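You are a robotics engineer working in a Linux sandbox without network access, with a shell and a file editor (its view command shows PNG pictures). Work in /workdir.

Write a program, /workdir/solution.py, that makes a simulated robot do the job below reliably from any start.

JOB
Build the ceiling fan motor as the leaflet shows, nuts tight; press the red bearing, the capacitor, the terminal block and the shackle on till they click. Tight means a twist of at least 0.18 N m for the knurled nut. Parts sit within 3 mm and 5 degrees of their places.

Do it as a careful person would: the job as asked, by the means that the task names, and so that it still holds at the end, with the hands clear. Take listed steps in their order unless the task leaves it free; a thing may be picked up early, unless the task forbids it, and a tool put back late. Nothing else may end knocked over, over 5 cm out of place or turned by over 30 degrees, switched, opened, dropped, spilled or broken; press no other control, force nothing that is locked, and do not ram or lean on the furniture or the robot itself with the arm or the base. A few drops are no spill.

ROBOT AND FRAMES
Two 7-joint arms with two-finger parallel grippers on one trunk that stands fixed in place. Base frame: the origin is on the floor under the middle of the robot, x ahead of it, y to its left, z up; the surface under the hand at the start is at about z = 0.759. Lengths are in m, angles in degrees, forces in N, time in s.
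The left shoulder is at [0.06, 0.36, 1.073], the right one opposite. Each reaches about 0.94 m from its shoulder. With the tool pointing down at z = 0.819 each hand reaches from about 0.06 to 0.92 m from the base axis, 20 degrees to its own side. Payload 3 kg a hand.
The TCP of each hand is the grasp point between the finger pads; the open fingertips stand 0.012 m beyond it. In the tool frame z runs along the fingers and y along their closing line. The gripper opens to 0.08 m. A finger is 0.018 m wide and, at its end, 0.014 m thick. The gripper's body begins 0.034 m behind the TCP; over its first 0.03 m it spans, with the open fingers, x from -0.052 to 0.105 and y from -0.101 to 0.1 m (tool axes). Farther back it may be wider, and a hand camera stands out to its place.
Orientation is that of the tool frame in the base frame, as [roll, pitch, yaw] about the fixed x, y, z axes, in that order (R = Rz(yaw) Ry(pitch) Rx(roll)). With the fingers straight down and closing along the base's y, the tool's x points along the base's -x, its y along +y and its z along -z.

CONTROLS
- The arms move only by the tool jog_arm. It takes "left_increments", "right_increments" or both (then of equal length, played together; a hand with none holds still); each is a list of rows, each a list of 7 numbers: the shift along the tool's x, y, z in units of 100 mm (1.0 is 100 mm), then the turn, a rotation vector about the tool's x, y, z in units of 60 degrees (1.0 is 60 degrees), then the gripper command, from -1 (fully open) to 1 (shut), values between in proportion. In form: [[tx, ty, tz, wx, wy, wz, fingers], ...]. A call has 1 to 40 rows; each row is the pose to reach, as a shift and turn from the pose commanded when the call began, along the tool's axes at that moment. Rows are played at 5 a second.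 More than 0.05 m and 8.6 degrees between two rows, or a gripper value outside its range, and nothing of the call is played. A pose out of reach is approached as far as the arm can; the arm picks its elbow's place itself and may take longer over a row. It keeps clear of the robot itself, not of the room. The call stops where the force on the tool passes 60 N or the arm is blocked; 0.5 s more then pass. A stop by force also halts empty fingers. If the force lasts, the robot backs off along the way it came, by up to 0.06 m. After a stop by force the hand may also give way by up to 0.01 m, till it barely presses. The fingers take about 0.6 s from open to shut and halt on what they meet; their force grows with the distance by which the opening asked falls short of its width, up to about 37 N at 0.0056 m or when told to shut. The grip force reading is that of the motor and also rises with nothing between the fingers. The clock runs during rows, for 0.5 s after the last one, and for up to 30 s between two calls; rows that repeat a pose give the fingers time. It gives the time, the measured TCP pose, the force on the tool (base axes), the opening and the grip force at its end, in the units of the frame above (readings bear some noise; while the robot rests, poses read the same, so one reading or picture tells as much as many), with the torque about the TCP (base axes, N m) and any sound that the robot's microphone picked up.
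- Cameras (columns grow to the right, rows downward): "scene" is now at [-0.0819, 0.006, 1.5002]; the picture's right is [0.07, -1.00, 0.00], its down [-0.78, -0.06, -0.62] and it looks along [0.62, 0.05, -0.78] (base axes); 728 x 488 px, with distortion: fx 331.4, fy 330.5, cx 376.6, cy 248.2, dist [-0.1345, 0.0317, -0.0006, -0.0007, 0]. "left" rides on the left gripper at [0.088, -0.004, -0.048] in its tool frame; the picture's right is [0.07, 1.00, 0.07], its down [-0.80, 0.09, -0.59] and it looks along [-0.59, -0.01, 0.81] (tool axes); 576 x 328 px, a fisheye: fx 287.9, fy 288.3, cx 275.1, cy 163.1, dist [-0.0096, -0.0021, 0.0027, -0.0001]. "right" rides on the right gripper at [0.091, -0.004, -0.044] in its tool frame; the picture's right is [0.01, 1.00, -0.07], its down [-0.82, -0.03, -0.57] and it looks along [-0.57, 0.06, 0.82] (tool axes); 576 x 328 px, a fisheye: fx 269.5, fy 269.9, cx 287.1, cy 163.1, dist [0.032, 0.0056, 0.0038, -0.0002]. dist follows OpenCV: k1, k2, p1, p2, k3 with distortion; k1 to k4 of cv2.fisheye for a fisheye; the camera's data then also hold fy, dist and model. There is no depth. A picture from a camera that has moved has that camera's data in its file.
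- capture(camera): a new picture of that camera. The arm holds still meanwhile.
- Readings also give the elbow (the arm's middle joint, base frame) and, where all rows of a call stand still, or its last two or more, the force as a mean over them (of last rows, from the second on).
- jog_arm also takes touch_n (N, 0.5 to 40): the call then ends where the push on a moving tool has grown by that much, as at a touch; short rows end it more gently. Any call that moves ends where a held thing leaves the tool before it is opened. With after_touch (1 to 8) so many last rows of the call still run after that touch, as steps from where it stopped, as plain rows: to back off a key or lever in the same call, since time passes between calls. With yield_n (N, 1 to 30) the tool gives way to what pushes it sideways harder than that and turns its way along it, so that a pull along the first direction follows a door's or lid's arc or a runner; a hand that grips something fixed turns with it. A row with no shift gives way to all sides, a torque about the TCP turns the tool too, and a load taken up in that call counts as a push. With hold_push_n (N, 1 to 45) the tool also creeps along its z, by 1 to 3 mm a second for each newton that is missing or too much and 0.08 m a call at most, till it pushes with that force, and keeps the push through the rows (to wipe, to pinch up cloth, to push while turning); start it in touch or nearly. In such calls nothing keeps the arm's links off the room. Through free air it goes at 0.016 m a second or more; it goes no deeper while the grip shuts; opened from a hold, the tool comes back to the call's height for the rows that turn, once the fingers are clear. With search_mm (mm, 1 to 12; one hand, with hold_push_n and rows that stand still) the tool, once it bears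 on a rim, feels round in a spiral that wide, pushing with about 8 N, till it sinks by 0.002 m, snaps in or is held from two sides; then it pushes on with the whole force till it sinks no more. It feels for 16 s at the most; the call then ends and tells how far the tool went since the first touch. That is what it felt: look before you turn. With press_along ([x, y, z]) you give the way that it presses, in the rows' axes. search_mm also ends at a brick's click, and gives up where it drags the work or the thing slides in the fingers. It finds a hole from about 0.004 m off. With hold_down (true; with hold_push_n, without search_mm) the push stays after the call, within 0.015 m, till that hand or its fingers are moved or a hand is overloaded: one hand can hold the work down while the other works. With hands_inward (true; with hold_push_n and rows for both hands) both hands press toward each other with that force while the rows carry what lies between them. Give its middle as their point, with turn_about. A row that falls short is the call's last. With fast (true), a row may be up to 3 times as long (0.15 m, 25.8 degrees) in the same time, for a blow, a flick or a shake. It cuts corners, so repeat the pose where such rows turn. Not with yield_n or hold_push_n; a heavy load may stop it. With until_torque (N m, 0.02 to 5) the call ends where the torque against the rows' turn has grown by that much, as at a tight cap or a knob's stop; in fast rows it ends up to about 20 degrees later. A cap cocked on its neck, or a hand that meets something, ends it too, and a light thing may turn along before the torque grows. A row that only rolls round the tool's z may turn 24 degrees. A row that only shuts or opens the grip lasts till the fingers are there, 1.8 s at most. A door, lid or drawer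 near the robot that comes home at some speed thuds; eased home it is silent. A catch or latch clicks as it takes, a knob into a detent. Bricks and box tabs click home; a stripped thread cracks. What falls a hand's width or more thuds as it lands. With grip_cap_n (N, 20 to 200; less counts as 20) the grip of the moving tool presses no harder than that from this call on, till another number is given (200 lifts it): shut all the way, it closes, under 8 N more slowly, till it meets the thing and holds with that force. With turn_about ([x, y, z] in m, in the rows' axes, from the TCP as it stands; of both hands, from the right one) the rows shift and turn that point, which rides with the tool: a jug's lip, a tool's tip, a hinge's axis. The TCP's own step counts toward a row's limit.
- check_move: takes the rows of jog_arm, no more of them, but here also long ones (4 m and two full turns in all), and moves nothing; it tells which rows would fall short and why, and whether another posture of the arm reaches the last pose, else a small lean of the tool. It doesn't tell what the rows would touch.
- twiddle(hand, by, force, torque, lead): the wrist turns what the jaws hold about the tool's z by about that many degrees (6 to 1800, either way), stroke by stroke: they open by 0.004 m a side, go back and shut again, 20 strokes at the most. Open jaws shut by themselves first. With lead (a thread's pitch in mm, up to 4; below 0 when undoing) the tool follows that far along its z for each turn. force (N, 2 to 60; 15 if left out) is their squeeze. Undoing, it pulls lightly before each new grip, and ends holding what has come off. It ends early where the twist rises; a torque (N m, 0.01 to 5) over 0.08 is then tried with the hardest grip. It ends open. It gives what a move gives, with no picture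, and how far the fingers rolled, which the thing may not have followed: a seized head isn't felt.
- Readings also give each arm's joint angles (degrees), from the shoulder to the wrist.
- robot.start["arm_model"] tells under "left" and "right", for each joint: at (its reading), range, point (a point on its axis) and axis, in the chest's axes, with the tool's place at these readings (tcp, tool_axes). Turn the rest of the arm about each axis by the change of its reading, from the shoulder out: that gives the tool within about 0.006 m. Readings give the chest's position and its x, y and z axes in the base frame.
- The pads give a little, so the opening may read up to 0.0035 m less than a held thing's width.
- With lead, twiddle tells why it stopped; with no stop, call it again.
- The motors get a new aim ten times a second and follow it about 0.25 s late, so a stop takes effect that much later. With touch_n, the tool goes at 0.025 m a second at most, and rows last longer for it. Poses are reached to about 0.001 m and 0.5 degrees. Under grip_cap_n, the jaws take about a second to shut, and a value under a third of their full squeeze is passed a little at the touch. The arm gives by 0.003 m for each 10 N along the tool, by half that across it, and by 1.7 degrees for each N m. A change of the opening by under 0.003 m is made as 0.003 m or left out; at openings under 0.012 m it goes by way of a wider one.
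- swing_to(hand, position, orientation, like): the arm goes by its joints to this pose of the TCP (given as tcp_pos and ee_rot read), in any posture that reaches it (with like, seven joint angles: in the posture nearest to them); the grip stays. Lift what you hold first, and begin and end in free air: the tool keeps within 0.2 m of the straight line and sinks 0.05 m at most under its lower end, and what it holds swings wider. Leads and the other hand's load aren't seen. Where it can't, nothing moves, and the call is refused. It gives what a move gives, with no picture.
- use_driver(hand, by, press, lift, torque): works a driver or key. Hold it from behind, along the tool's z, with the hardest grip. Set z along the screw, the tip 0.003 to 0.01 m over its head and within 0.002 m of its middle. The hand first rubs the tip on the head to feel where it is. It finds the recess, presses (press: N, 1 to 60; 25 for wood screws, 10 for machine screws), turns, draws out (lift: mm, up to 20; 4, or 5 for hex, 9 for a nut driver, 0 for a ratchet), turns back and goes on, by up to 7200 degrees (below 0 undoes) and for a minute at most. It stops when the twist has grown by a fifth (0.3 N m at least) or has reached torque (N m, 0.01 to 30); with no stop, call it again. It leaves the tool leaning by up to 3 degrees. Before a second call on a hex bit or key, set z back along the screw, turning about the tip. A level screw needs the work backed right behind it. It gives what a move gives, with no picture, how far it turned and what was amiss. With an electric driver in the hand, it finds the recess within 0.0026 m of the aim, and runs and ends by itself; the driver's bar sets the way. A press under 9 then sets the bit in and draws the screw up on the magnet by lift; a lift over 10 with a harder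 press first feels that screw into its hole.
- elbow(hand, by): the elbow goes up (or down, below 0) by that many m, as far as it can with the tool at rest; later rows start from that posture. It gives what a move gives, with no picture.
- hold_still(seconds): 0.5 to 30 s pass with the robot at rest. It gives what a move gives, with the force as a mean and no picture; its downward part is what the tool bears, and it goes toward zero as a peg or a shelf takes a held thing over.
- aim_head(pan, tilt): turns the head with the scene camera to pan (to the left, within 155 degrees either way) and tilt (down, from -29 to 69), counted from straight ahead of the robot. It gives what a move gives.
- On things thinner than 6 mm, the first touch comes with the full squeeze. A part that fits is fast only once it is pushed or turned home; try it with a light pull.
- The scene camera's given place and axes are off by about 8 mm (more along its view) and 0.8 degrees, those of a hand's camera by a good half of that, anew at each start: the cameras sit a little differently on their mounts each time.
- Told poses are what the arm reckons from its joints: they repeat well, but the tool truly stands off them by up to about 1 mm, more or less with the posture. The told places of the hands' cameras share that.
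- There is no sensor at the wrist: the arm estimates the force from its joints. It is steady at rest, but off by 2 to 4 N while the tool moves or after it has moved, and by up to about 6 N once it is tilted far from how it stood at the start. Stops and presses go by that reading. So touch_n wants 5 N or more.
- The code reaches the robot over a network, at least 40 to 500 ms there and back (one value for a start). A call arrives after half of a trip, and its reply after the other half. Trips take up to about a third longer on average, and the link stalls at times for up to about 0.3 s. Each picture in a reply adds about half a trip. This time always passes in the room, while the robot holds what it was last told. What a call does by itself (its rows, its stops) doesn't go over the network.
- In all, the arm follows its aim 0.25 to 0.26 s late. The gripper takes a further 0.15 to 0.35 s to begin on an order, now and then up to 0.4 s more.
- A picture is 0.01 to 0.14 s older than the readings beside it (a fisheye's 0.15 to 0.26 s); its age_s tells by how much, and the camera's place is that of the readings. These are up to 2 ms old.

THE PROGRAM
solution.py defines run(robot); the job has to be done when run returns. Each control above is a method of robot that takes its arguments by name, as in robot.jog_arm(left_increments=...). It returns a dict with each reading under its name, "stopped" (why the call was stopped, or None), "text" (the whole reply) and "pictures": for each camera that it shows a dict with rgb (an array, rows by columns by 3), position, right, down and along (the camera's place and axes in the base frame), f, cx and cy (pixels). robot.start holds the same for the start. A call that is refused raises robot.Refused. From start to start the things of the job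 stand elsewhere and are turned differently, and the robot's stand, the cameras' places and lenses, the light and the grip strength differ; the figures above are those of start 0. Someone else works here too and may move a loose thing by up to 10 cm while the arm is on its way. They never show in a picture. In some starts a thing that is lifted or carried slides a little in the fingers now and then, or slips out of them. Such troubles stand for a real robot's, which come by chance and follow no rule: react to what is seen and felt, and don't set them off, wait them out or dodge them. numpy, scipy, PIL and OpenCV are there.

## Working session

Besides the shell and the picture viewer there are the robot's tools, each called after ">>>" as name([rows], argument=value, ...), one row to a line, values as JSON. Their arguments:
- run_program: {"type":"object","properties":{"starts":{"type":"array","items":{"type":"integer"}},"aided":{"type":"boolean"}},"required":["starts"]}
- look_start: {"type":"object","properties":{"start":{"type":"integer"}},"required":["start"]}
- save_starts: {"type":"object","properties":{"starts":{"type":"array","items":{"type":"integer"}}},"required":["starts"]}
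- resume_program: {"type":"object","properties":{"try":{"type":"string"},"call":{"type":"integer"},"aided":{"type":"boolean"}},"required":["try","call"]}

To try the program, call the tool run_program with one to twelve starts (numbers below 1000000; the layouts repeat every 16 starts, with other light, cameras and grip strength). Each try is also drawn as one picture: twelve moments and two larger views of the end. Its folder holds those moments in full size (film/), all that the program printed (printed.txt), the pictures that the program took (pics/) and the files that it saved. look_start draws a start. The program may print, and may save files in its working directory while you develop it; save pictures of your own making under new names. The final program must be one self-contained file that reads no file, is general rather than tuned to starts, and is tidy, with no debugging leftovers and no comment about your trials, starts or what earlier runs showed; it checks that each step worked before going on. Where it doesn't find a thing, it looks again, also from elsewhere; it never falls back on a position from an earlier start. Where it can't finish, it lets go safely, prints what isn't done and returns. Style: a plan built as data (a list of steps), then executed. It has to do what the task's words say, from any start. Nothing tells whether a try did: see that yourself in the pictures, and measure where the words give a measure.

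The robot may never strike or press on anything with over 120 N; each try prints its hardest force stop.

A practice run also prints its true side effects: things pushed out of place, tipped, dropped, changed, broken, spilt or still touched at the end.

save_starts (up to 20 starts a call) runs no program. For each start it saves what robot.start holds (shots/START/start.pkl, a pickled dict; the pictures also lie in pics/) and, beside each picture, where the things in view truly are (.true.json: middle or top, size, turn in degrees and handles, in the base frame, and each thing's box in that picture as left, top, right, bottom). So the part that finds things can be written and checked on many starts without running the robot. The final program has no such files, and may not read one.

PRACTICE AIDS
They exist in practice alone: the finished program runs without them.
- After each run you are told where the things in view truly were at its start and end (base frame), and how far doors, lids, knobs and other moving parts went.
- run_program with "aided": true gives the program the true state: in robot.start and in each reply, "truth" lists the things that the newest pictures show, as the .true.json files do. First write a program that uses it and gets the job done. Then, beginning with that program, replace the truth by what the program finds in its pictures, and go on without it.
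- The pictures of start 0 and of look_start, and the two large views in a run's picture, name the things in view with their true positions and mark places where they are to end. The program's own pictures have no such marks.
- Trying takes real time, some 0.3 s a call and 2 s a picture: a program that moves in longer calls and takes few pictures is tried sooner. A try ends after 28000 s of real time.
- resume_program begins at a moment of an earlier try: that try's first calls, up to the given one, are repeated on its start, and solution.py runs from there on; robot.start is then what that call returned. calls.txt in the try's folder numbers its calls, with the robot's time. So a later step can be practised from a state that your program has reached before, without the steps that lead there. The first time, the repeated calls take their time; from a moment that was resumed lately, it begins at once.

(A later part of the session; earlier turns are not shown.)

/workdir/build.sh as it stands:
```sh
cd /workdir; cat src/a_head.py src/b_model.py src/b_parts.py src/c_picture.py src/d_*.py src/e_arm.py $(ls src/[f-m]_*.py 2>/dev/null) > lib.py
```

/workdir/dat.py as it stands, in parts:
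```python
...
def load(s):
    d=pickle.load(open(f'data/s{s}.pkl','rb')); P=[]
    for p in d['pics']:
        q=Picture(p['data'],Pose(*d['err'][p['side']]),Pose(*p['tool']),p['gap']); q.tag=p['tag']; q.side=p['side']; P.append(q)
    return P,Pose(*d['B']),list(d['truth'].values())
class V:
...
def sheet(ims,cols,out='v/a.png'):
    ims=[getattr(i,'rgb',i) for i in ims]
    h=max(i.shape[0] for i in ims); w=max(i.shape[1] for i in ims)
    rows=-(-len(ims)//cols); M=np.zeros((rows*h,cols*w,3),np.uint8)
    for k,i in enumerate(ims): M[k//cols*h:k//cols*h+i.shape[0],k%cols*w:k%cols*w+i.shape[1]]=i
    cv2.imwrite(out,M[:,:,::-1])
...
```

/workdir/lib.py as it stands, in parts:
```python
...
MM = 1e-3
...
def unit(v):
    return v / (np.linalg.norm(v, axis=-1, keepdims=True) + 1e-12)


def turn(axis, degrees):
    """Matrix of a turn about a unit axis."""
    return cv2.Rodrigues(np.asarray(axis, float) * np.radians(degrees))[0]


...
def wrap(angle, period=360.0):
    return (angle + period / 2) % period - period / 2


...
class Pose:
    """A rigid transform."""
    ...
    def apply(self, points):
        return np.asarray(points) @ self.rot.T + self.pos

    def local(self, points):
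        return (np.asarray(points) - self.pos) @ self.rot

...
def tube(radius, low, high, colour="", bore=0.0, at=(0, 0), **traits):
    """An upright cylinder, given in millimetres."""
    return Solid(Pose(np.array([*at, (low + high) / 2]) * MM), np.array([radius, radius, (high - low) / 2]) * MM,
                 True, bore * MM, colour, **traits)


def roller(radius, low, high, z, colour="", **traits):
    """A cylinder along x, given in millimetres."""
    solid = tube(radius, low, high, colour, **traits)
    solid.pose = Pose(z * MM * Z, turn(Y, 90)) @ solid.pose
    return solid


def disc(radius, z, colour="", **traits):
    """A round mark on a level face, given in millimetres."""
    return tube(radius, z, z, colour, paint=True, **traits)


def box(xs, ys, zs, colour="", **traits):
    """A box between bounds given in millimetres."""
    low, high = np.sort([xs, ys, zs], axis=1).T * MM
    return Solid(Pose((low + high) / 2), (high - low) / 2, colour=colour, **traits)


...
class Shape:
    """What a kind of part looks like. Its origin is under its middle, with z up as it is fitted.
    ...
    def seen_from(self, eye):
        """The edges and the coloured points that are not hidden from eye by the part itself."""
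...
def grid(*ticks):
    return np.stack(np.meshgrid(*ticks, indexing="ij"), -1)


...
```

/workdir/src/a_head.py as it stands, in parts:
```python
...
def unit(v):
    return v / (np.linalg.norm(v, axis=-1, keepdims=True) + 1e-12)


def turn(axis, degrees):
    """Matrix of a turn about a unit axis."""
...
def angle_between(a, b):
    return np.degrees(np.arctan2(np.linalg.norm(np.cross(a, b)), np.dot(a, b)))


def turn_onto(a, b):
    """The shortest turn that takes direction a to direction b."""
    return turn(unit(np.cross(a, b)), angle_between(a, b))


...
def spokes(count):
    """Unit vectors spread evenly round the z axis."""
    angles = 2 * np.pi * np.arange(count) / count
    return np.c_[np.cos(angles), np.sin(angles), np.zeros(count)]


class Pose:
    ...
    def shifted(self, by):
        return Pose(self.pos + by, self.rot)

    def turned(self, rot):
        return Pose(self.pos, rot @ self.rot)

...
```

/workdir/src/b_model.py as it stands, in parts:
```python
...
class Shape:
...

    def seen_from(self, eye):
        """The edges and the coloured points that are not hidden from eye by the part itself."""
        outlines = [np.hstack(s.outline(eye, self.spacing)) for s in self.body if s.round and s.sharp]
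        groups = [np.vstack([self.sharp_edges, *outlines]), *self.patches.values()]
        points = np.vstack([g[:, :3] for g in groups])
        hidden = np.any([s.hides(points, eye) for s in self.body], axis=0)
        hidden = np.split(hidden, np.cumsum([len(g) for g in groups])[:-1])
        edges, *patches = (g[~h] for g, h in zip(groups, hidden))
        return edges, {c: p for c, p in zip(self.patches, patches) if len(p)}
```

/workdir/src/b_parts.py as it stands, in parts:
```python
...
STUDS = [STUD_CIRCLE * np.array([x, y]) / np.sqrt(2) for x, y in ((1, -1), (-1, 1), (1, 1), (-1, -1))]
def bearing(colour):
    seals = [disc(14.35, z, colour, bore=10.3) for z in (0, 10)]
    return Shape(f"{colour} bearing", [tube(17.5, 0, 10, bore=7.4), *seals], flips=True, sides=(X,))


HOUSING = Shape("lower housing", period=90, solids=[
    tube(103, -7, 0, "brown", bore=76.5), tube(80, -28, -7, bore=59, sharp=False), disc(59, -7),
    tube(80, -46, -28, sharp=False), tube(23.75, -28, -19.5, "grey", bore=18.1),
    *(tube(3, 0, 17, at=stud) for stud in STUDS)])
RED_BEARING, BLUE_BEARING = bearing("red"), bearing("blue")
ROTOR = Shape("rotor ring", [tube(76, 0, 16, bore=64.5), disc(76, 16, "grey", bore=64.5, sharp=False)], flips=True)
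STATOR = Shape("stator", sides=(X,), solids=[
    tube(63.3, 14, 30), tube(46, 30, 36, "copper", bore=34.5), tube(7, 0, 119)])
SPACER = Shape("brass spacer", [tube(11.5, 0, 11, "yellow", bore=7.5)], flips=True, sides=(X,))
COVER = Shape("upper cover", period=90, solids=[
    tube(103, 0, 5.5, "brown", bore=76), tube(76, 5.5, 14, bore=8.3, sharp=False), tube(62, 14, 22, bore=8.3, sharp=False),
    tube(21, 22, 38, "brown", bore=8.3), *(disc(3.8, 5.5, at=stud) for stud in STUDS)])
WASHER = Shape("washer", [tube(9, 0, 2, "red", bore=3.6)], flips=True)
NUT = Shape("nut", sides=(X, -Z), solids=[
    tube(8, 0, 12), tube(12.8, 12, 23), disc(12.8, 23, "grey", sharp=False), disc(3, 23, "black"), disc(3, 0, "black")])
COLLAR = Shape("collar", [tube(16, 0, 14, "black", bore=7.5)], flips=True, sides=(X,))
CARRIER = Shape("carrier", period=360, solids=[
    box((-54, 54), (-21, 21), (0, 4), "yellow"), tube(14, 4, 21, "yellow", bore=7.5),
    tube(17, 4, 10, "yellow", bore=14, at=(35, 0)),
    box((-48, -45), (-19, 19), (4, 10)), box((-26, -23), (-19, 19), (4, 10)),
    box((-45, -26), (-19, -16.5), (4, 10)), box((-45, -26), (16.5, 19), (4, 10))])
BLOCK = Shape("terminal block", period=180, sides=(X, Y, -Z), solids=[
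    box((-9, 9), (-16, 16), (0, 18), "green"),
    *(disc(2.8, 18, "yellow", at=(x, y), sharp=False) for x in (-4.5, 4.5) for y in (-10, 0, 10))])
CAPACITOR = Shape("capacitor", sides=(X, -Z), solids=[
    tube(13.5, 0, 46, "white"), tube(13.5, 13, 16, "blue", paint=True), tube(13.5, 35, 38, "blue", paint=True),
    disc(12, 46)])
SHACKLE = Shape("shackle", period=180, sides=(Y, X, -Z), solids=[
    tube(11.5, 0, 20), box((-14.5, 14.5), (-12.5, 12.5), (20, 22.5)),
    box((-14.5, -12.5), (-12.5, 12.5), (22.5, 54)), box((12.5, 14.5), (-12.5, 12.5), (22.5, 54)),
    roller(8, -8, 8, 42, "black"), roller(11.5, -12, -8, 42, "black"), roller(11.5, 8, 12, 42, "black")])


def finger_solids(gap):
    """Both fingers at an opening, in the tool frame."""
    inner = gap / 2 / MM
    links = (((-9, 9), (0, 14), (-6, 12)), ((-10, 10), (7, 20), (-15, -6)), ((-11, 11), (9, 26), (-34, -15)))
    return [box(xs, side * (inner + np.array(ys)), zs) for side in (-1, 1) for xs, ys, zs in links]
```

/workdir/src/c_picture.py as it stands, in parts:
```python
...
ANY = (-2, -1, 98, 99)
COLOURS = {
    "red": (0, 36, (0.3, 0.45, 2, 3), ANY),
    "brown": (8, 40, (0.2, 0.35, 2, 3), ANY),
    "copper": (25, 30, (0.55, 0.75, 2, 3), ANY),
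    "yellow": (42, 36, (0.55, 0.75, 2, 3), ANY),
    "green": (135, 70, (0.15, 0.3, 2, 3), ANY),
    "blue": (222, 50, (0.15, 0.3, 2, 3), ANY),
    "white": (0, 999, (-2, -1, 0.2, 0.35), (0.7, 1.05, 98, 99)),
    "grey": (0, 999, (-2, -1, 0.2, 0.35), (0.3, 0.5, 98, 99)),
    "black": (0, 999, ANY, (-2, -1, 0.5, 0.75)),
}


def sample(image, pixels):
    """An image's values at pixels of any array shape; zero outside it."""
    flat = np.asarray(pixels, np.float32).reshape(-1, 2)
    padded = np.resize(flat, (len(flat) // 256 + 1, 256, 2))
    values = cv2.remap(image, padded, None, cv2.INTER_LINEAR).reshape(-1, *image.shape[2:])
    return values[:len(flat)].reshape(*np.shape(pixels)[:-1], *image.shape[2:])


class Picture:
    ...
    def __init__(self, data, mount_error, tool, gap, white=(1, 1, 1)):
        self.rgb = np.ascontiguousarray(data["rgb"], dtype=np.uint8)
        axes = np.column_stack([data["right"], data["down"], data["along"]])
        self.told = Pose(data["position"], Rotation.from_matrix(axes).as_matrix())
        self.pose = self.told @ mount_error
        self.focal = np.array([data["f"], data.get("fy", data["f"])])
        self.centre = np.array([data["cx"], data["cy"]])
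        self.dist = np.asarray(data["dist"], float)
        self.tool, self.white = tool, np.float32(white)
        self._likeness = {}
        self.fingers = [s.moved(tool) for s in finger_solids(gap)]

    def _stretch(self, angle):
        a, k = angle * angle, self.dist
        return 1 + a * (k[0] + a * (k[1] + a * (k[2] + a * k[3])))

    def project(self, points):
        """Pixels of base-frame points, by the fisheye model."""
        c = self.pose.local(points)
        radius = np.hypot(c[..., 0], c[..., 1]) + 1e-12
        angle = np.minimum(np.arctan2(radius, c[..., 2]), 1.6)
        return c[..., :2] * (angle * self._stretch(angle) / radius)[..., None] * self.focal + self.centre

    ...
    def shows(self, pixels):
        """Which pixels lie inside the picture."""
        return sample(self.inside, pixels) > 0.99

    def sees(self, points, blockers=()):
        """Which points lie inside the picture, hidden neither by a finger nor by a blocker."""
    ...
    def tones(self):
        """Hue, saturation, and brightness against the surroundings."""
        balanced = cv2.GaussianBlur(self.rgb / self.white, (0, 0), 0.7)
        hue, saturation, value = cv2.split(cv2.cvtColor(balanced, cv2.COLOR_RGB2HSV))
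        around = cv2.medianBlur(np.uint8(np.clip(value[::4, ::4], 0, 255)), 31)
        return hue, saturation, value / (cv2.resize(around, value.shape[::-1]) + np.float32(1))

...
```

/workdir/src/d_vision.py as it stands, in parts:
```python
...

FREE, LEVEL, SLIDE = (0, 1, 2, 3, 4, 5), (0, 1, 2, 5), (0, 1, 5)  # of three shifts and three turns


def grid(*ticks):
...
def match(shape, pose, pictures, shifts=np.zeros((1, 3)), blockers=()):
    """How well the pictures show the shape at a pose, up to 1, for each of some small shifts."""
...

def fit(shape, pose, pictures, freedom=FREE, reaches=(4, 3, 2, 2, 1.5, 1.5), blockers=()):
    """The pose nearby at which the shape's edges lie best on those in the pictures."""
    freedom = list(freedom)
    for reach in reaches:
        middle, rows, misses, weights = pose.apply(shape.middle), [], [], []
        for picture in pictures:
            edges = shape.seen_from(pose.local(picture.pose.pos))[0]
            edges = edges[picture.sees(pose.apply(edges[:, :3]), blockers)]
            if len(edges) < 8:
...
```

View /workdir/v/a.png

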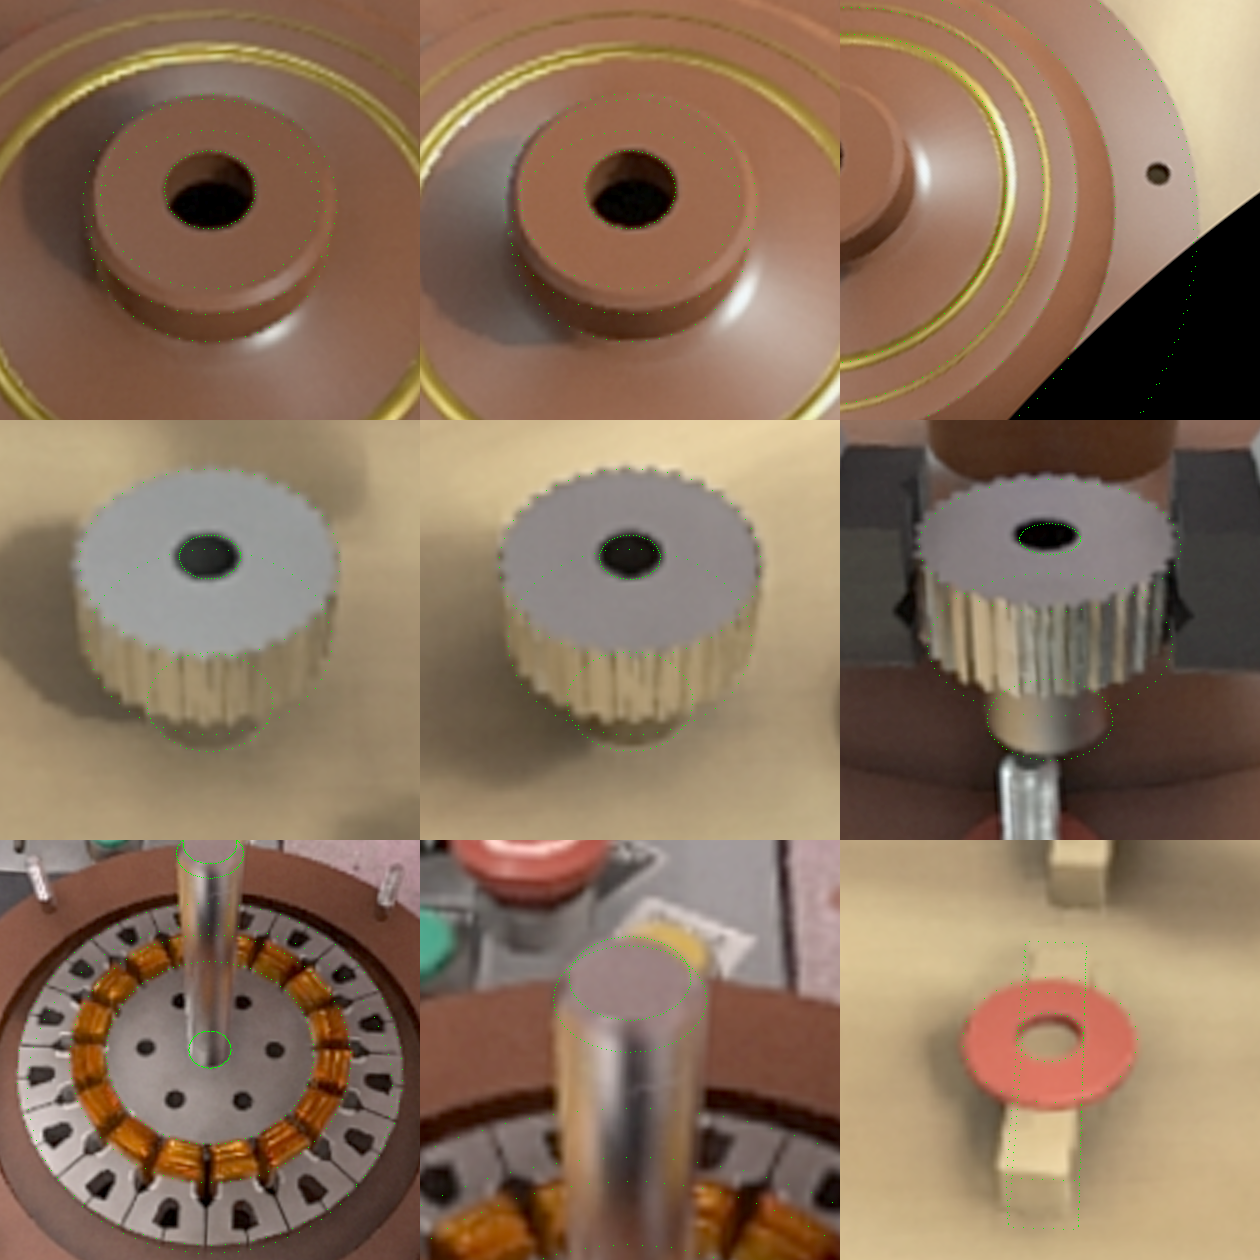

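```bash
cd /workdir && python - <<'EOF'
s=open('src/b_parts.py').read()
a=s.index('HOUSING = '); b=s.index('def finger_solids')
s=s[:a]+'''HOUSING = Shape("lower housing", period=90, solids=[
    tube(103, -7, 0, "brown", bore=76.5), tube(80, -28, -7, bore=59, sharp=False), disc(59, -7),
    tube(80, -30, -28, sharp=False), tube(23.75, -28, -19.5, "grey", bore=18.1),
    *(tube(3, 0, 24.5, at=stud) for stud in STUDS)])
RED_BEARING, BLUE_BEARING = bearing("red"), bearing("blue")
ROTOR = Shape("rotor ring", [tube(76, 0, 16, bore=64.5), disc(76, 16, "grey", bore=64.5, sharp=False)], flips=True)
STATOR = Shape("stator", solids=[
    tube(63, 17, 30.5), tube(46, 30.5, 34, "copper", bore=34.5), disc(33, 30.5, "grey", bore=12, sharp=False),
    tube(7, 0, 117.5), tube(5.7, 117.5, 119.5)])
SPACER = Shape("brass spacer", [tube(11.5, 0, 11, "yellow", bore=7.5)], flips=True, sides=(X,))
COVER = Shape("upper cover", period=90, solids=[
    tube(103, 0, 5.8, "brown", bore=76), disc(79, 5.8), disc(48, 20, "yellow", bore=47.5, sharp=False),
    *(tube(79 - rise, 5.8, 9 + rise, bore=8.3, sharp=False) for rise in (0, 3, 6, 9)),
    tube(23, 22, 36.5, "brown", bore=8.3), tube(21.3, 18, 38, bore=8.3, sharp=False), disc(8.3, 38),
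    *(disc(3.6, 5.8, at=stud) for stud in STUDS)])
WASHER = Shape("washer", [tube(9, 0, 2, "red", bore=3.5)], flips=True)
NUT = Shape("nut", sides=(X, -Z), solids=[
    tube(6.6, 0, 11.3), tube(12.6, 11.3, 23), *(disc(12.6, z, "grey", sharp=False) for z in (11.3, 23)),
    *(disc(3, z, "black") for z in (0, 23))])
COLLAR = Shape("collar", [tube(16, 0, 14, "black", bore=7.5)], flips=True, sides=(X,))
CARRIER = Shape("carrier", period=360, solids=[
    box((-53.7, 53.7), (-21, 21), (0, 4), "yellow"), tube(13.3, 4, 20.8, "yellow", bore=7.4),
    tube(17, 4, 10.2, "yellow", bore=14.1, at=(35.3, 0)),
    box((-49.8, -47), (-19.5, 19.5), (4, 10)), box((-27.8, -25), (-19.5, 19.5), (4, 10)),
    box((-47, -27.8), (-19.5, -16.5), (4, 10)), box((-47, -27.8), (16.5, 19.5), (4, 10))])
BLOCK = Shape("terminal block", period=180, sides=(X, Y, -Z), solids=[
    box((-8.8, 8.8), (-15.7, 15.7), (0, 17.7), "green"),
    *(disc(2.8, 17.7, "yellow", at=(x, y), sharp=False) for x in (-4.5, 4.5) for y in (-10, 0, 10))])
CAPACITOR = Shape("capacitor", sides=(X, -Z), solids=[
    tube(13.5, 0, 46.3, "white"), *(tube(13.5, z, z + 3.2, "blue", paint=True) for z in (13, 35.2)),
    disc(11.6, 46.3, "black")])
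SHACKLE = Shape("shackle", period=180, sides=(Y, X, -Z), solids=[
    tube(12, 0, 20), box((-14.5, 14.5), (-12.5, 12.5), (20, 22.5)),
    box((-14.5, -12.5), (-12.5, 12.5), (22.5, 54)), box((12.5, 14.5), (-12.5, 12.5), (22.5, 54)),
    roller(8, -8, 8, 42, "black"), roller(12, -12, -8, 42, "black"), roller(12, 8, 12, 42, "black")])


'''+s[b:]
open('src/b_parts.py','w').write(s)
s=open('src/c_picture.py').read()
s=s.replace('''    def _stretch(self, angle):''','''        face = grid([9.5 * MM], np.outer((-1, 1), gap / 2 + np.array([14, 16]) * MM).ravel(), np.array([-14, -12]) * MM)
        self.finger_tint = unit(np.median(sample(self.rgb, self.project(tool.apply(face.reshape(-1, 3)))), axis=0) + 1)

    def _stretch(self, angle):''').replace('''finger_solids(gap)]

        face''','''finger_solids(gap)]
        face''')
s=s.replace('''        around = cv2.medianBlur(np.uint8(np.clip(value[::4, ::4], 0, 255)), 31)
        return hue, saturation, value / (cv2.resize(around, value.shape[::-1]) + np.float32(1))''','''        return hue, saturation, value / np.float32(value.mean())''').replace("against the surroundings","against the picture's mean")
open('src/c_picture.py','w').write(s)
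s=open('dat.py').read()
s=s.replace("    return P,Pose(*d['B'])","""    for side in ('left','right'):
        w=np.median([p.finger_tint for p in P if p.side==side],0)
        for p in P:
            if p.side==side: p.white=np.float32(w)
    return P,Pose(*d['B'])""")
open('dat.py','w').write(s)
EOF
./build.sh; cat > t4.py <<'EOF'
from dat import *
import collections
NAMES={'rotor ring':ROTOR,'rewound stator':STATOR,'brass spacer':SPACER,'blue sealed bearing':BLUE_BEARING,'upper motor cover':COVER,'red fibre washer':WASHER,'black nylon collar':COLLAR,'capacitor carrier':CARRIER,'red sealed bearing':RED_BEARING,'knurled nut':NUT,'can capacitor':CAPACITOR,'terminal block':BLOCK,'hanging shackle':SHACKLE}
if __name__=='__main__':
  st=collections.defaultdict(list)
  def add(key,p,pts):
    s=p.sees(pts)
    if s.mean()>.7 and np.linalg.norm(pts.mean(0)-p.pose.pos)<.33: st[key].append(np.array([t[tuple(np.int32(np.round(p.project(pts[s]))).T[::-1])] for t in p.tones]).T)
  for s in range(16):
    P,B,T=load(s); P=[p for p in P if p.tag in('wide','near')]
    items=[(NAMES[t['name']],Pose([*t['centre'][:2],t['foot_top_z'][0]],turn(Z,t['yaw']))) for t in T if t['tilt']==0 and t['name'] in NAMES]+[(HOUSING,B)]
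    for p in P:
        for sh,pose in items:
            for c,pts in sh.seen_from(pose.local(p.pose.pos))[1].items(): add((c,sh.name),p,pose.apply(pts))
        add(('bg','wood'),p,B.apply(grid(np.arange(-.1,.18,.01),[-.135],[-.042]).reshape(-1,3)))
        add(('bg','pink'),p,B.apply(grid(np.arange(-.1,.18,.01),[-.52],[-.051]).reshape(-1,3)))
        add(('bg','dark'),p,B.apply(grid([-.14],np.arange(.0,.2,.01),[-.051]).reshape(-1,3)))
  for k in sorted(st):
    a=np.vstack(st[k]); h=a[:,0] if k[0] in('blue','green') else wrap(a[:,0]); q=(5,25,50,75,95)
    print(k,np.percentile(h,q).round().astype(int),(np.percentile(a[:,1],q)*100).astype(int),(np.percentile(a[:,2],q)*100).astype(int))
EOF
python t4.py
```

```text
('bg', 'dark') [-158 -142 -130 -116   34] [ 2  6  7  9 19] [ 41  51  59  66 163]
('bg', 'pink') [-21 -15  11  17  26] [12 15 17 19 22] [ 79  91 100 108 118]
('bg', 'wood') [-165   28   33   37   43] [ 3 10 39 42 48] [ 89 105 120 135 156]
('black', 'capacitor') [-115   10   21   28   39] [ 0  5 10 13 36] [34 38 45 51 66]
('black', 'collar') [-117  -10   25   33   50] [ 1  4 11 31 43] [25 35 41 49 73]
('black', 'nut') [-139   19   32   49  131] [ 2  7 16 34 59] [ 7 21 32 52 99]
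('blue', 'blue bearing') [219 221 224 227 230] [31 43 54 63 71] [ 85 114 129 149 177]
('blue', 'capacitor') [ 11  31 204 279 354] [ 2  7 13 16 23] [ 54  67  97 133 162]
('brown', 'lower housing') [ 8 14 19 23 28] [27 46 53 60 69] [ 45  70  84  98 116]
('brown', 'upper cover') [10 17 22 24 29] [36 48 53 61 69] [ 76 102 115 133 161]
('copper', 'stator') [20 25 28 31 35] [39 66 81 90 98] [ 47  64  80  98 131]
('green', 'terminal block') [ 56  79 107 120 141] [30 36 43 51 58] [32 40 57 69 93]
('grey', 'lower housing') [-157  -98    4   18   28] [ 1  2  5 30 57] [ 51  70 107 133 162]
('grey', 'nut') [-165    9   30   62  160] [ 1  2  3  5 12] [ 92 124 157 206 271]
('grey', 'rotor ring') [-174 -160  -86   63  171] [ 1  2  4  6 10] [ 91 108 124 143 174]
('grey', 'stator') [ 7 21 28 35 51] [ 2  6  9 14 32] [ 53  69  78  87 103]
('red', 'red bearing') [-8 -3  6 10 14] [32 43 51 59 68] [ 84  99 110 121 146]
('red', 'washer') [-2  3  8 14 21] [55 64 68 73 79] [101 124 142 160 185]
('white', 'capacitor') [ 1 16 27 35 62] [ 1  9 15 20 27] [ 68  84 111 137 168]
('yellow', 'brass spacer') [29 34 38 43 51] [45 58 67 78 93] [ 56  74  88 117 188]
('yellow', 'carrier') [34 38 41 44 48] [51 63 69 76 87] [ 69 105 132 156 182]
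('yellow', 'terminal block') [45 52 61 75 98] [35 44 50 57 66] [ 62  68  80  94 114]
('yellow', 'upper cover') [24 32 37 42 46] [47 57 62 69 76] [ 90 106 119 139 183]
```

```bash
cd /workdir && python - <<'EOF'
s=open('src/c_picture.py').read()
a=s.index('COLOURS = {'); b=s.index('def sample')
s=s[:a]+'''COLOURS = {
    "red": (0, 26, (0.25, 0.4, 2, 3), ANY),
    "brown": (8, 28, (0.2, 0.35, 2, 3), ANY),
    "copper": (25, 24, (0.55, 0.7, 2, 3), ANY),
    "yellow": (45, 32, (0.48, 0.62, 2, 3), ANY),
    "green": (135, 80, (0.15, 0.3, 2, 3), ANY),
    "blue": (222, 50, (0.15, 0.3, 2, 3), ANY),
    "white": (0, 999, (-2, -1, 0.16, 0.3), (0.7, 1.1, 98, 99)),
    "grey": (0, 999, (-2, -1, 0.12, 0.25), (0.45, 0.85, 98, 99)),
    "black": (0, 999, (-2, -1, 0.35, 0.6), (-2, -1, 0.5, 0.8)),
}


'''+s[b:]
open('src/c_picture.py','w').write(s)
s=open('src/b_model.py').read()
s=s.replace('''    def seen_from(self, eye):''','''    def lying(self, rot, spot):
        """The pose with that orientation in which it rests on a level face, its middle over spot."""
        middle = rot @ self.middle
        return Pose(spot - np.array([*middle[:2], (self.skin @ rot[2]).min()]), rot)

    def seen_from(self, eye):''')
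open('src/b_model.py','w').write(s)
EOF
cat > src/d_wide.py <<'EOF'
def likely_spots(shape, pictures, cells, count):
    """The cells of a level grid whose colours most suggest that the shape lies there."""
    pitch = np.linalg.norm(cells[0, 1] - cells[0, 0])
    best = np.zeros(cells.shape[:2], np.float32)
    for up in (Z, *shape.sides):
        pose = shape.lying(turn_onto(up, Z), np.zeros(3))
        patches = shape.seen_from(pose.local(Z))[1]
        scores = []
        for colour, points in patches.items():
            points = pose.apply(points)
            pixels = [picture.project(cells + points[:, 2].mean() * Z) for picture in pictures]
            likeness = sum(picture.likeness(colour, p) * picture.shows(p) for picture, p in zip(pictures, pixels))
            likeness /= np.maximum(sum(picture.shows(p) for picture, p in zip(pictures, pixels)), 1)
            radii = np.linalg.norm(points[:, :2], axis=1) / pitch
            inside, around = (cv2.filter2D(likeness, -1, rings(r)) for r in (radii, radii.max() + np.arange(3, 7)))
            scores.append(inside - 0.8 * around)
        best = np.maximum(best, np.average(scores, 0, [np.sqrt(len(p)) for p in patches.values()]) if scores else 0)
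    peaks = (best == maximum_filter(best, int(1.5 * shape.radius / pitch))) & (best > 0.04)
    return cells[peaks][np.argsort(-best[peaks])[:count]]


def rings(radii):
    """A filter kernel that averages over circles of those radii."""
    size = int(radii.max()) + 1
    points = np.multiply.outer(radii, spokes(8 * size)).reshape(-1, 3)
    kernel = np.histogram2d(points[:, 0], points[:, 1], np.arange(-size - 0.5, size + 1))[0]
    return kernel / kernel.sum()


def closest_views(pictures, point, count=3):
    showing = [picture for picture in pictures if picture.sees(point[None])[0]]
    return sorted(showing, key=lambda picture: np.linalg.norm(picture.pose.pos - point))[:count]


def steady(shape, pose, pictures, floors=(), blockers=()):
    """Fits a pose, keeping it level, and on one of the floors, where it nearly is so."""
    pose = fit(shape, pose, pictures, blockers=blockers)
    ups = [Z, -Z, *((X, -X, Y, -Y) if shape.period else [unit(pose.rot[2] * (1, 1, 0))])]
    up = max((pose.rot @ up for up in ups), key=lambda v: v[2])
    if angle_between(up, Z) > np.degrees(1.5 * MM / shape.radius):
        return pose
    pose = pose.turned(turn_onto(up, Z), about=shape.middle)
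    pose = fit(shape, pose, pictures, LEVEL, FINE, blockers)
    for floor in floors:
        drop = pose.apply(shape.skin)[:, 2].min() - floor
        if abs(drop) < 1.2 * MM:
            return fit(shape, pose.shifted(-drop * Z), pictures, SLIDE, FINE, blockers)
    return pose


def recognise(shape, spot, pictures, floors, blockers=()):
    """The score and pose of the likeliest way that the shape lies near a spot."""
    pictures = closest_views(pictures, spot)

    def ranked(poses, shifts):
        scores = [match(shape, pose, pictures, shifts) for pose in poses]
        found = [(s.max(), pose.shifted(shifts[s.argmax()])) for s, pose in zip(scores, poses)]
        return [pose for _, pose in sorted(found, key=lambda f: -f[0])]

    poses = []
    for up in (Z, *shape.sides):
        span = shape.period if up[2] else 180 if shape.flips else 360
        for yaw in np.arange(0, max(span, 1), min(15, np.degrees(5 * MM / shape.radius))):
            poses.append(shape.lying(turn(Z, yaw) @ turn_onto(up, Z), spot))
    wide, near = np.arange(-10, 11, 2) * MM, np.arange(-4.5, 5, 1.5) * MM
    poses = ranked(poses, grid(wide, wide, np.array(floors) - spot[2]).reshape(-1, 3))[:3]
    leaning = [pose.turned(turn(axis, min(22, np.degrees(8 * MM / shape.radius))), about=shape.middle)
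               for pose in poses[:2] for axis in spokes(8)]
    poses += ranked(leaning, grid(near, near, 2 * near[2:5]).reshape(-1, 3))[:2]
    poses = [steady(shape, pose, pictures, floors) for pose in poses]
    return max(((match(shape, pose, pictures, blockers=blockers)[0], pose) for pose in poses), key=lambda f: f[0])


EOF
python - <<'EOF'
s=open('/workdir/src/a_head.py').read()
s=s.replace('''    def turned(self, rot):
        return Pose(self.pos, rot @ self.rot)''','''    def turned(self, rot, about=(0, 0, 0)):
        """Turned in the outer frame's axes, about a point given in its own."""
        return Pose(self.apply(about) - rot @ self.rot @ about, rot @ self.rot)''')
s=s.replace("return turn(unit(np.cross(a, b)), angle_between(a, b))","return turn(unit(np.cross(a, b + 1e-6 * np.array([1, 2, 3]))), angle_between(a, b))")
s=s.replace("+ 1e-12)\n\n\ndef turn(","+ 1e-15)\n\n\ndef turn(")
open('/workdir/src/a_head.py','w').write(s)
s=open('/workdir/src/d_vision.py').read()
s=s.replace("three turns\n","three turns\nCOARSE, FINE = (5, 4, 3, 2, 2, 1.5), (2, 1.5, 1.5)  # how far edges are sought in each round, in pixels\n").replace("reaches=(4, 3, 2, 2, 1.5, 1.5)","reaches=COARSE")
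open('/workdir/src/d_vision.py','w').write(s)
EOF
cd /workdir; ./build.sh; cat > t5.py <<'EOF'
from t4 import *
import sys,time
res={}
for s in map(int,sys.argv[2:]):
    P,B,T=load(s); t0=time.time()
    cal=[p for p in P if p.tag=='cal']
    p0=cal[0]; keep=p0.pose; p0.pose=p0.told
    cells=grid(np.arange(.3,.75,.003),np.arange(-.25,.25,.003),[.78])[:,:,0]
    sc,H=max((recognise(HOUSING,c,[p0],[.77,.78,.79]) for c in likely_spots(HOUSING,[p0],cells,2)),key=lambda f:f[0]); p0.pose=keep
    sc2,H2=recognise(HOUSING,H.pos-.03*Z,cal,H.pos[2]-.03+np.arange(-16,17,4)*MM); H2=steady(HOUSING,H2,cal)
    H2=Pose(H2.pos,turn(Z,wrap(H2.yaw,90)))
    print(s,'housing %.2f %.2f'%(sc,sc2),((H.pos-B.pos)/MM).round(),((H2.pos-B.pos)/MM).round(1),round(H2.yaw-B.yaw,1),'%.1fs'%(time.time()-t0))
    B=H2; W=[p for p in P if p.tag=='wide']; res[s]={'B':B}
    cells=B.apply(grid(np.arange(-.19,.24,.002),np.arange(-.6,.55,.002),[-.044])[:,:,0]); floors=B.pos[2]+np.array([-.051,-.042,-.034])
    for nm,sh in NAMES.items():
        t0=time.time(); n=4 if sh in(NUT,WASHER) else 1
        spots=likely_spots(sh,W,cells,n+5); f=[recognise(sh,c,W,floors) for c in spots]; res[s][sh.name]=f
        def lab(p):
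            d=[np.linalg.norm(p.apply(sh.middle)-t['centre']) for t in T if t['name']==nm]
            return '?' if not d else '*' if min(d)<.0025 else '~' if min(d)<.012 else ''
        print('   ',nm[:14].ljust(14),' '.join('%2d%s'%(sc*100,lab(p)) for sc,p in f),'%.1fs'%(time.time()-t0))
pickle.dump(res,open(sys.argv[1],'wb'))
EOF
export OMP_NUM_THREADS=1 OPENBLAS_NUM_THREADS=1; python t5.py /tmp/a.pkl 0 > /tmp/a.txt & python t5.py /tmp/b.pkl 2 > /tmp/b.txt; wait; cat /tmp/a.txt /tmp/b.txt
```

```text
0 housing 0.55 0.64 [ 5. -5. -6.] [-0.1  0.2  0.1] 0.3 2.3s
    rotor ring     79*  1 14  9 15 12 0.8s
    rewound stator 39*  3 12  4  2  9 1.1s
    brass spacer   53* 40 42 29 31 47 1.4s
    blue sealed be 73* 18 38 15 24 12~ 1.4s
    upper motor co 74*  6 17  6  7 3.3s
    red fibre wash 49* 25 50* 36 39 46* 50 53* 50 0.9s
    black nylon co 67* 23 30 30 14 13 1.4s
    capacitor carr 62*  7  7  7  7  6 4.4s
    red sealed bea 62* 47 43 18 31 10 1.6s
    knurled nut    66* 68* 64* 66* 22 17 14 13  9 3.4s
    can capacitor   0 47* 10 16 10 17 2.4s
    terminal block 47? 22? 15? 15? 26? 25? 3.2s
    hanging shackl 37? 12? 28? 15? 30? 24? 4.1s
2 housing 0.60 0.59 [ 3. -5.  2.] [2.8 1.6 0. ] -0.4 2.3s
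    rotor ring     76* 17 13 14  4  7 0.7s
    rewound stator 40* 11  2 14  3  1 1.0s
    brass spacer   45 49* 45 32 35 38 1.3s
    blue sealed be 76* 17 25 18  8 12 1.6s
    upper motor co 60*  5 18  7  9  3 3.9s
    red fibre wash 43 30 38 48* 62 45* 47* 39* 50 0.8s
    black nylon co 70* 30 34 54 54 19 1.2s
    capacitor carr 65*  7  6 10  8  6 4.5s
    red sealed bea 68* 55 55 39 38 18 1.5s
    knurled nut    68* 71* 58~ 67* 15  0 16 15  8 3.0s
    can capacitor   8? 10? 14? 12?  9?  9? 2.0s
    terminal block 56? 14? 20? 25? 13? 22? 3.1s
    hanging shackl 27? 40? 37? 19? 12? 39? 3.0s
```

```bash
cd /workdir && cat > t6.py <<'EOF'
from t4 import *
Bs={}
for s in range(16):
    P,B,T=load(s); cal=[p for p in P if p.tag=='cal']
    sc2,H2=recognise(HOUSING,B.pos-.03*Z,cal,B.pos[2]-.03+np.arange(-4,5,4)*MM); H2=steady(HOUSING,H2,cal)
    Bs[s]=Pose(H2.pos,turn(Z,wrap(H2.yaw,90))); print(s,round(sc2,2),(H2.pos/MM).round(1),round(Bs[s].yaw,1),((H2.pos-B.pos)/MM).round(1),round(Bs[s].yaw-B.yaw,1))
pickle.dump({s:(b.pos,b.rot) for s,b in Bs.items()},open('data/B.pkl','wb'))
EOF
python t6.py; sed -i "s/    return P,Pose(\*d\['B'\])/    return P,Pose(*pickle.load(open('data\/B.pkl','rb'))[s])/" dat.py; cat > t7.py <<'EOF'
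from dat import *
ims=[]
for s in (0,2,5,9,10,13):
    P,B,T=load(s); W=[p for p in P if p.tag in('wide',)]+[P[0]]
    A,C=np.meshgrid(np.arange(.34,-.2,-.0015),np.arange(.62,-.68,-.0015),indexing='ij'); pts=B.apply(np.stack([A,C,A*0-.051],-1))
    best=np.full(A.shape,9.); im=np.zeros((*A.shape,3),np.uint8)
    for p in W:
        d=np.linalg.norm((pts-p.pose.pos)[...,:2],axis=-1)+9*~p.sees(pts); m=d<best; best[m]=d[m]; im[m]=sample(p.rgb,p.project(pts))[m]
    im=np.uint8(255*(im/255.)**.7)
    for x in np.arange(-.2,.35,.1):
        for y in np.arange(-.6,.61,.1): cv2.circle(im,(int((.62-y)/.0015),int((.34-x)/.0015)),1,(0,255,255),-1)
    ims.append(im)
sheet(ims,2)
EOF
python t7.py
```

```text
0 0.64 [475.1 -36.5 810.1] -5.7 [-0.1  0.2  0.1] 0.3
1 0.53 [590.2  50.5 811.1] -1.7 [1.3 0.2 0.1] 0.3
2 0.59 [515.8  19.2 810. ] 3.6 [2.8 1.6 0. ] -0.4
3 0.59 [462.5   3.  803.3] 3.3 [0.9 0.1 0.3] 0.3
4 0.6 [479.9  61.6 809.8] -1.1 [ 2.7  2.3 -0.2] -0.1
5 0.58 [559.7 -70.2 801.3] -0.1 [ 2.2  1.5 -0.7] -0.1
6 0.59 [425.8  18.  808. ] 5.3 [ 0.3 -0.4 -0. ] 0.3
7 0.57 [450.1 -50.  801.5] -2.3 [ 0.4 -0.2  0.5] 0.7
8 0.61 [436.1  61.6 804.1] -0.3 [-0.1 -0.7 -0.9] 0.7
9 0.65 [505.4  -9.6 818.8] -5.7 [ 1.2  1.1 -0.2] 0.3
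10 0.53 [415.1  74.1 819.2] 5.8 [2.1 1.1 0.2] -0.2
11 0.64 [596.6  14.9 812. ] -5.5 [3.2 1.3 0. ] -0.5
12 0.63 [428.4  12.  817.9] -0.8 [ 1.2  0.7 -0.1] 0.2
13 0.55 [439.4  19.4 814.7] 2.9 [2.8 1.5 0.7] -0.1
14 0.59 [500.1  14.6 816. ] 6.0 [1.  1.6 0. ] 0.0
15 0.57 [477.5   7.9 813.4] 6.7 [ 1.9  0.3 -0.6] -0.3
```

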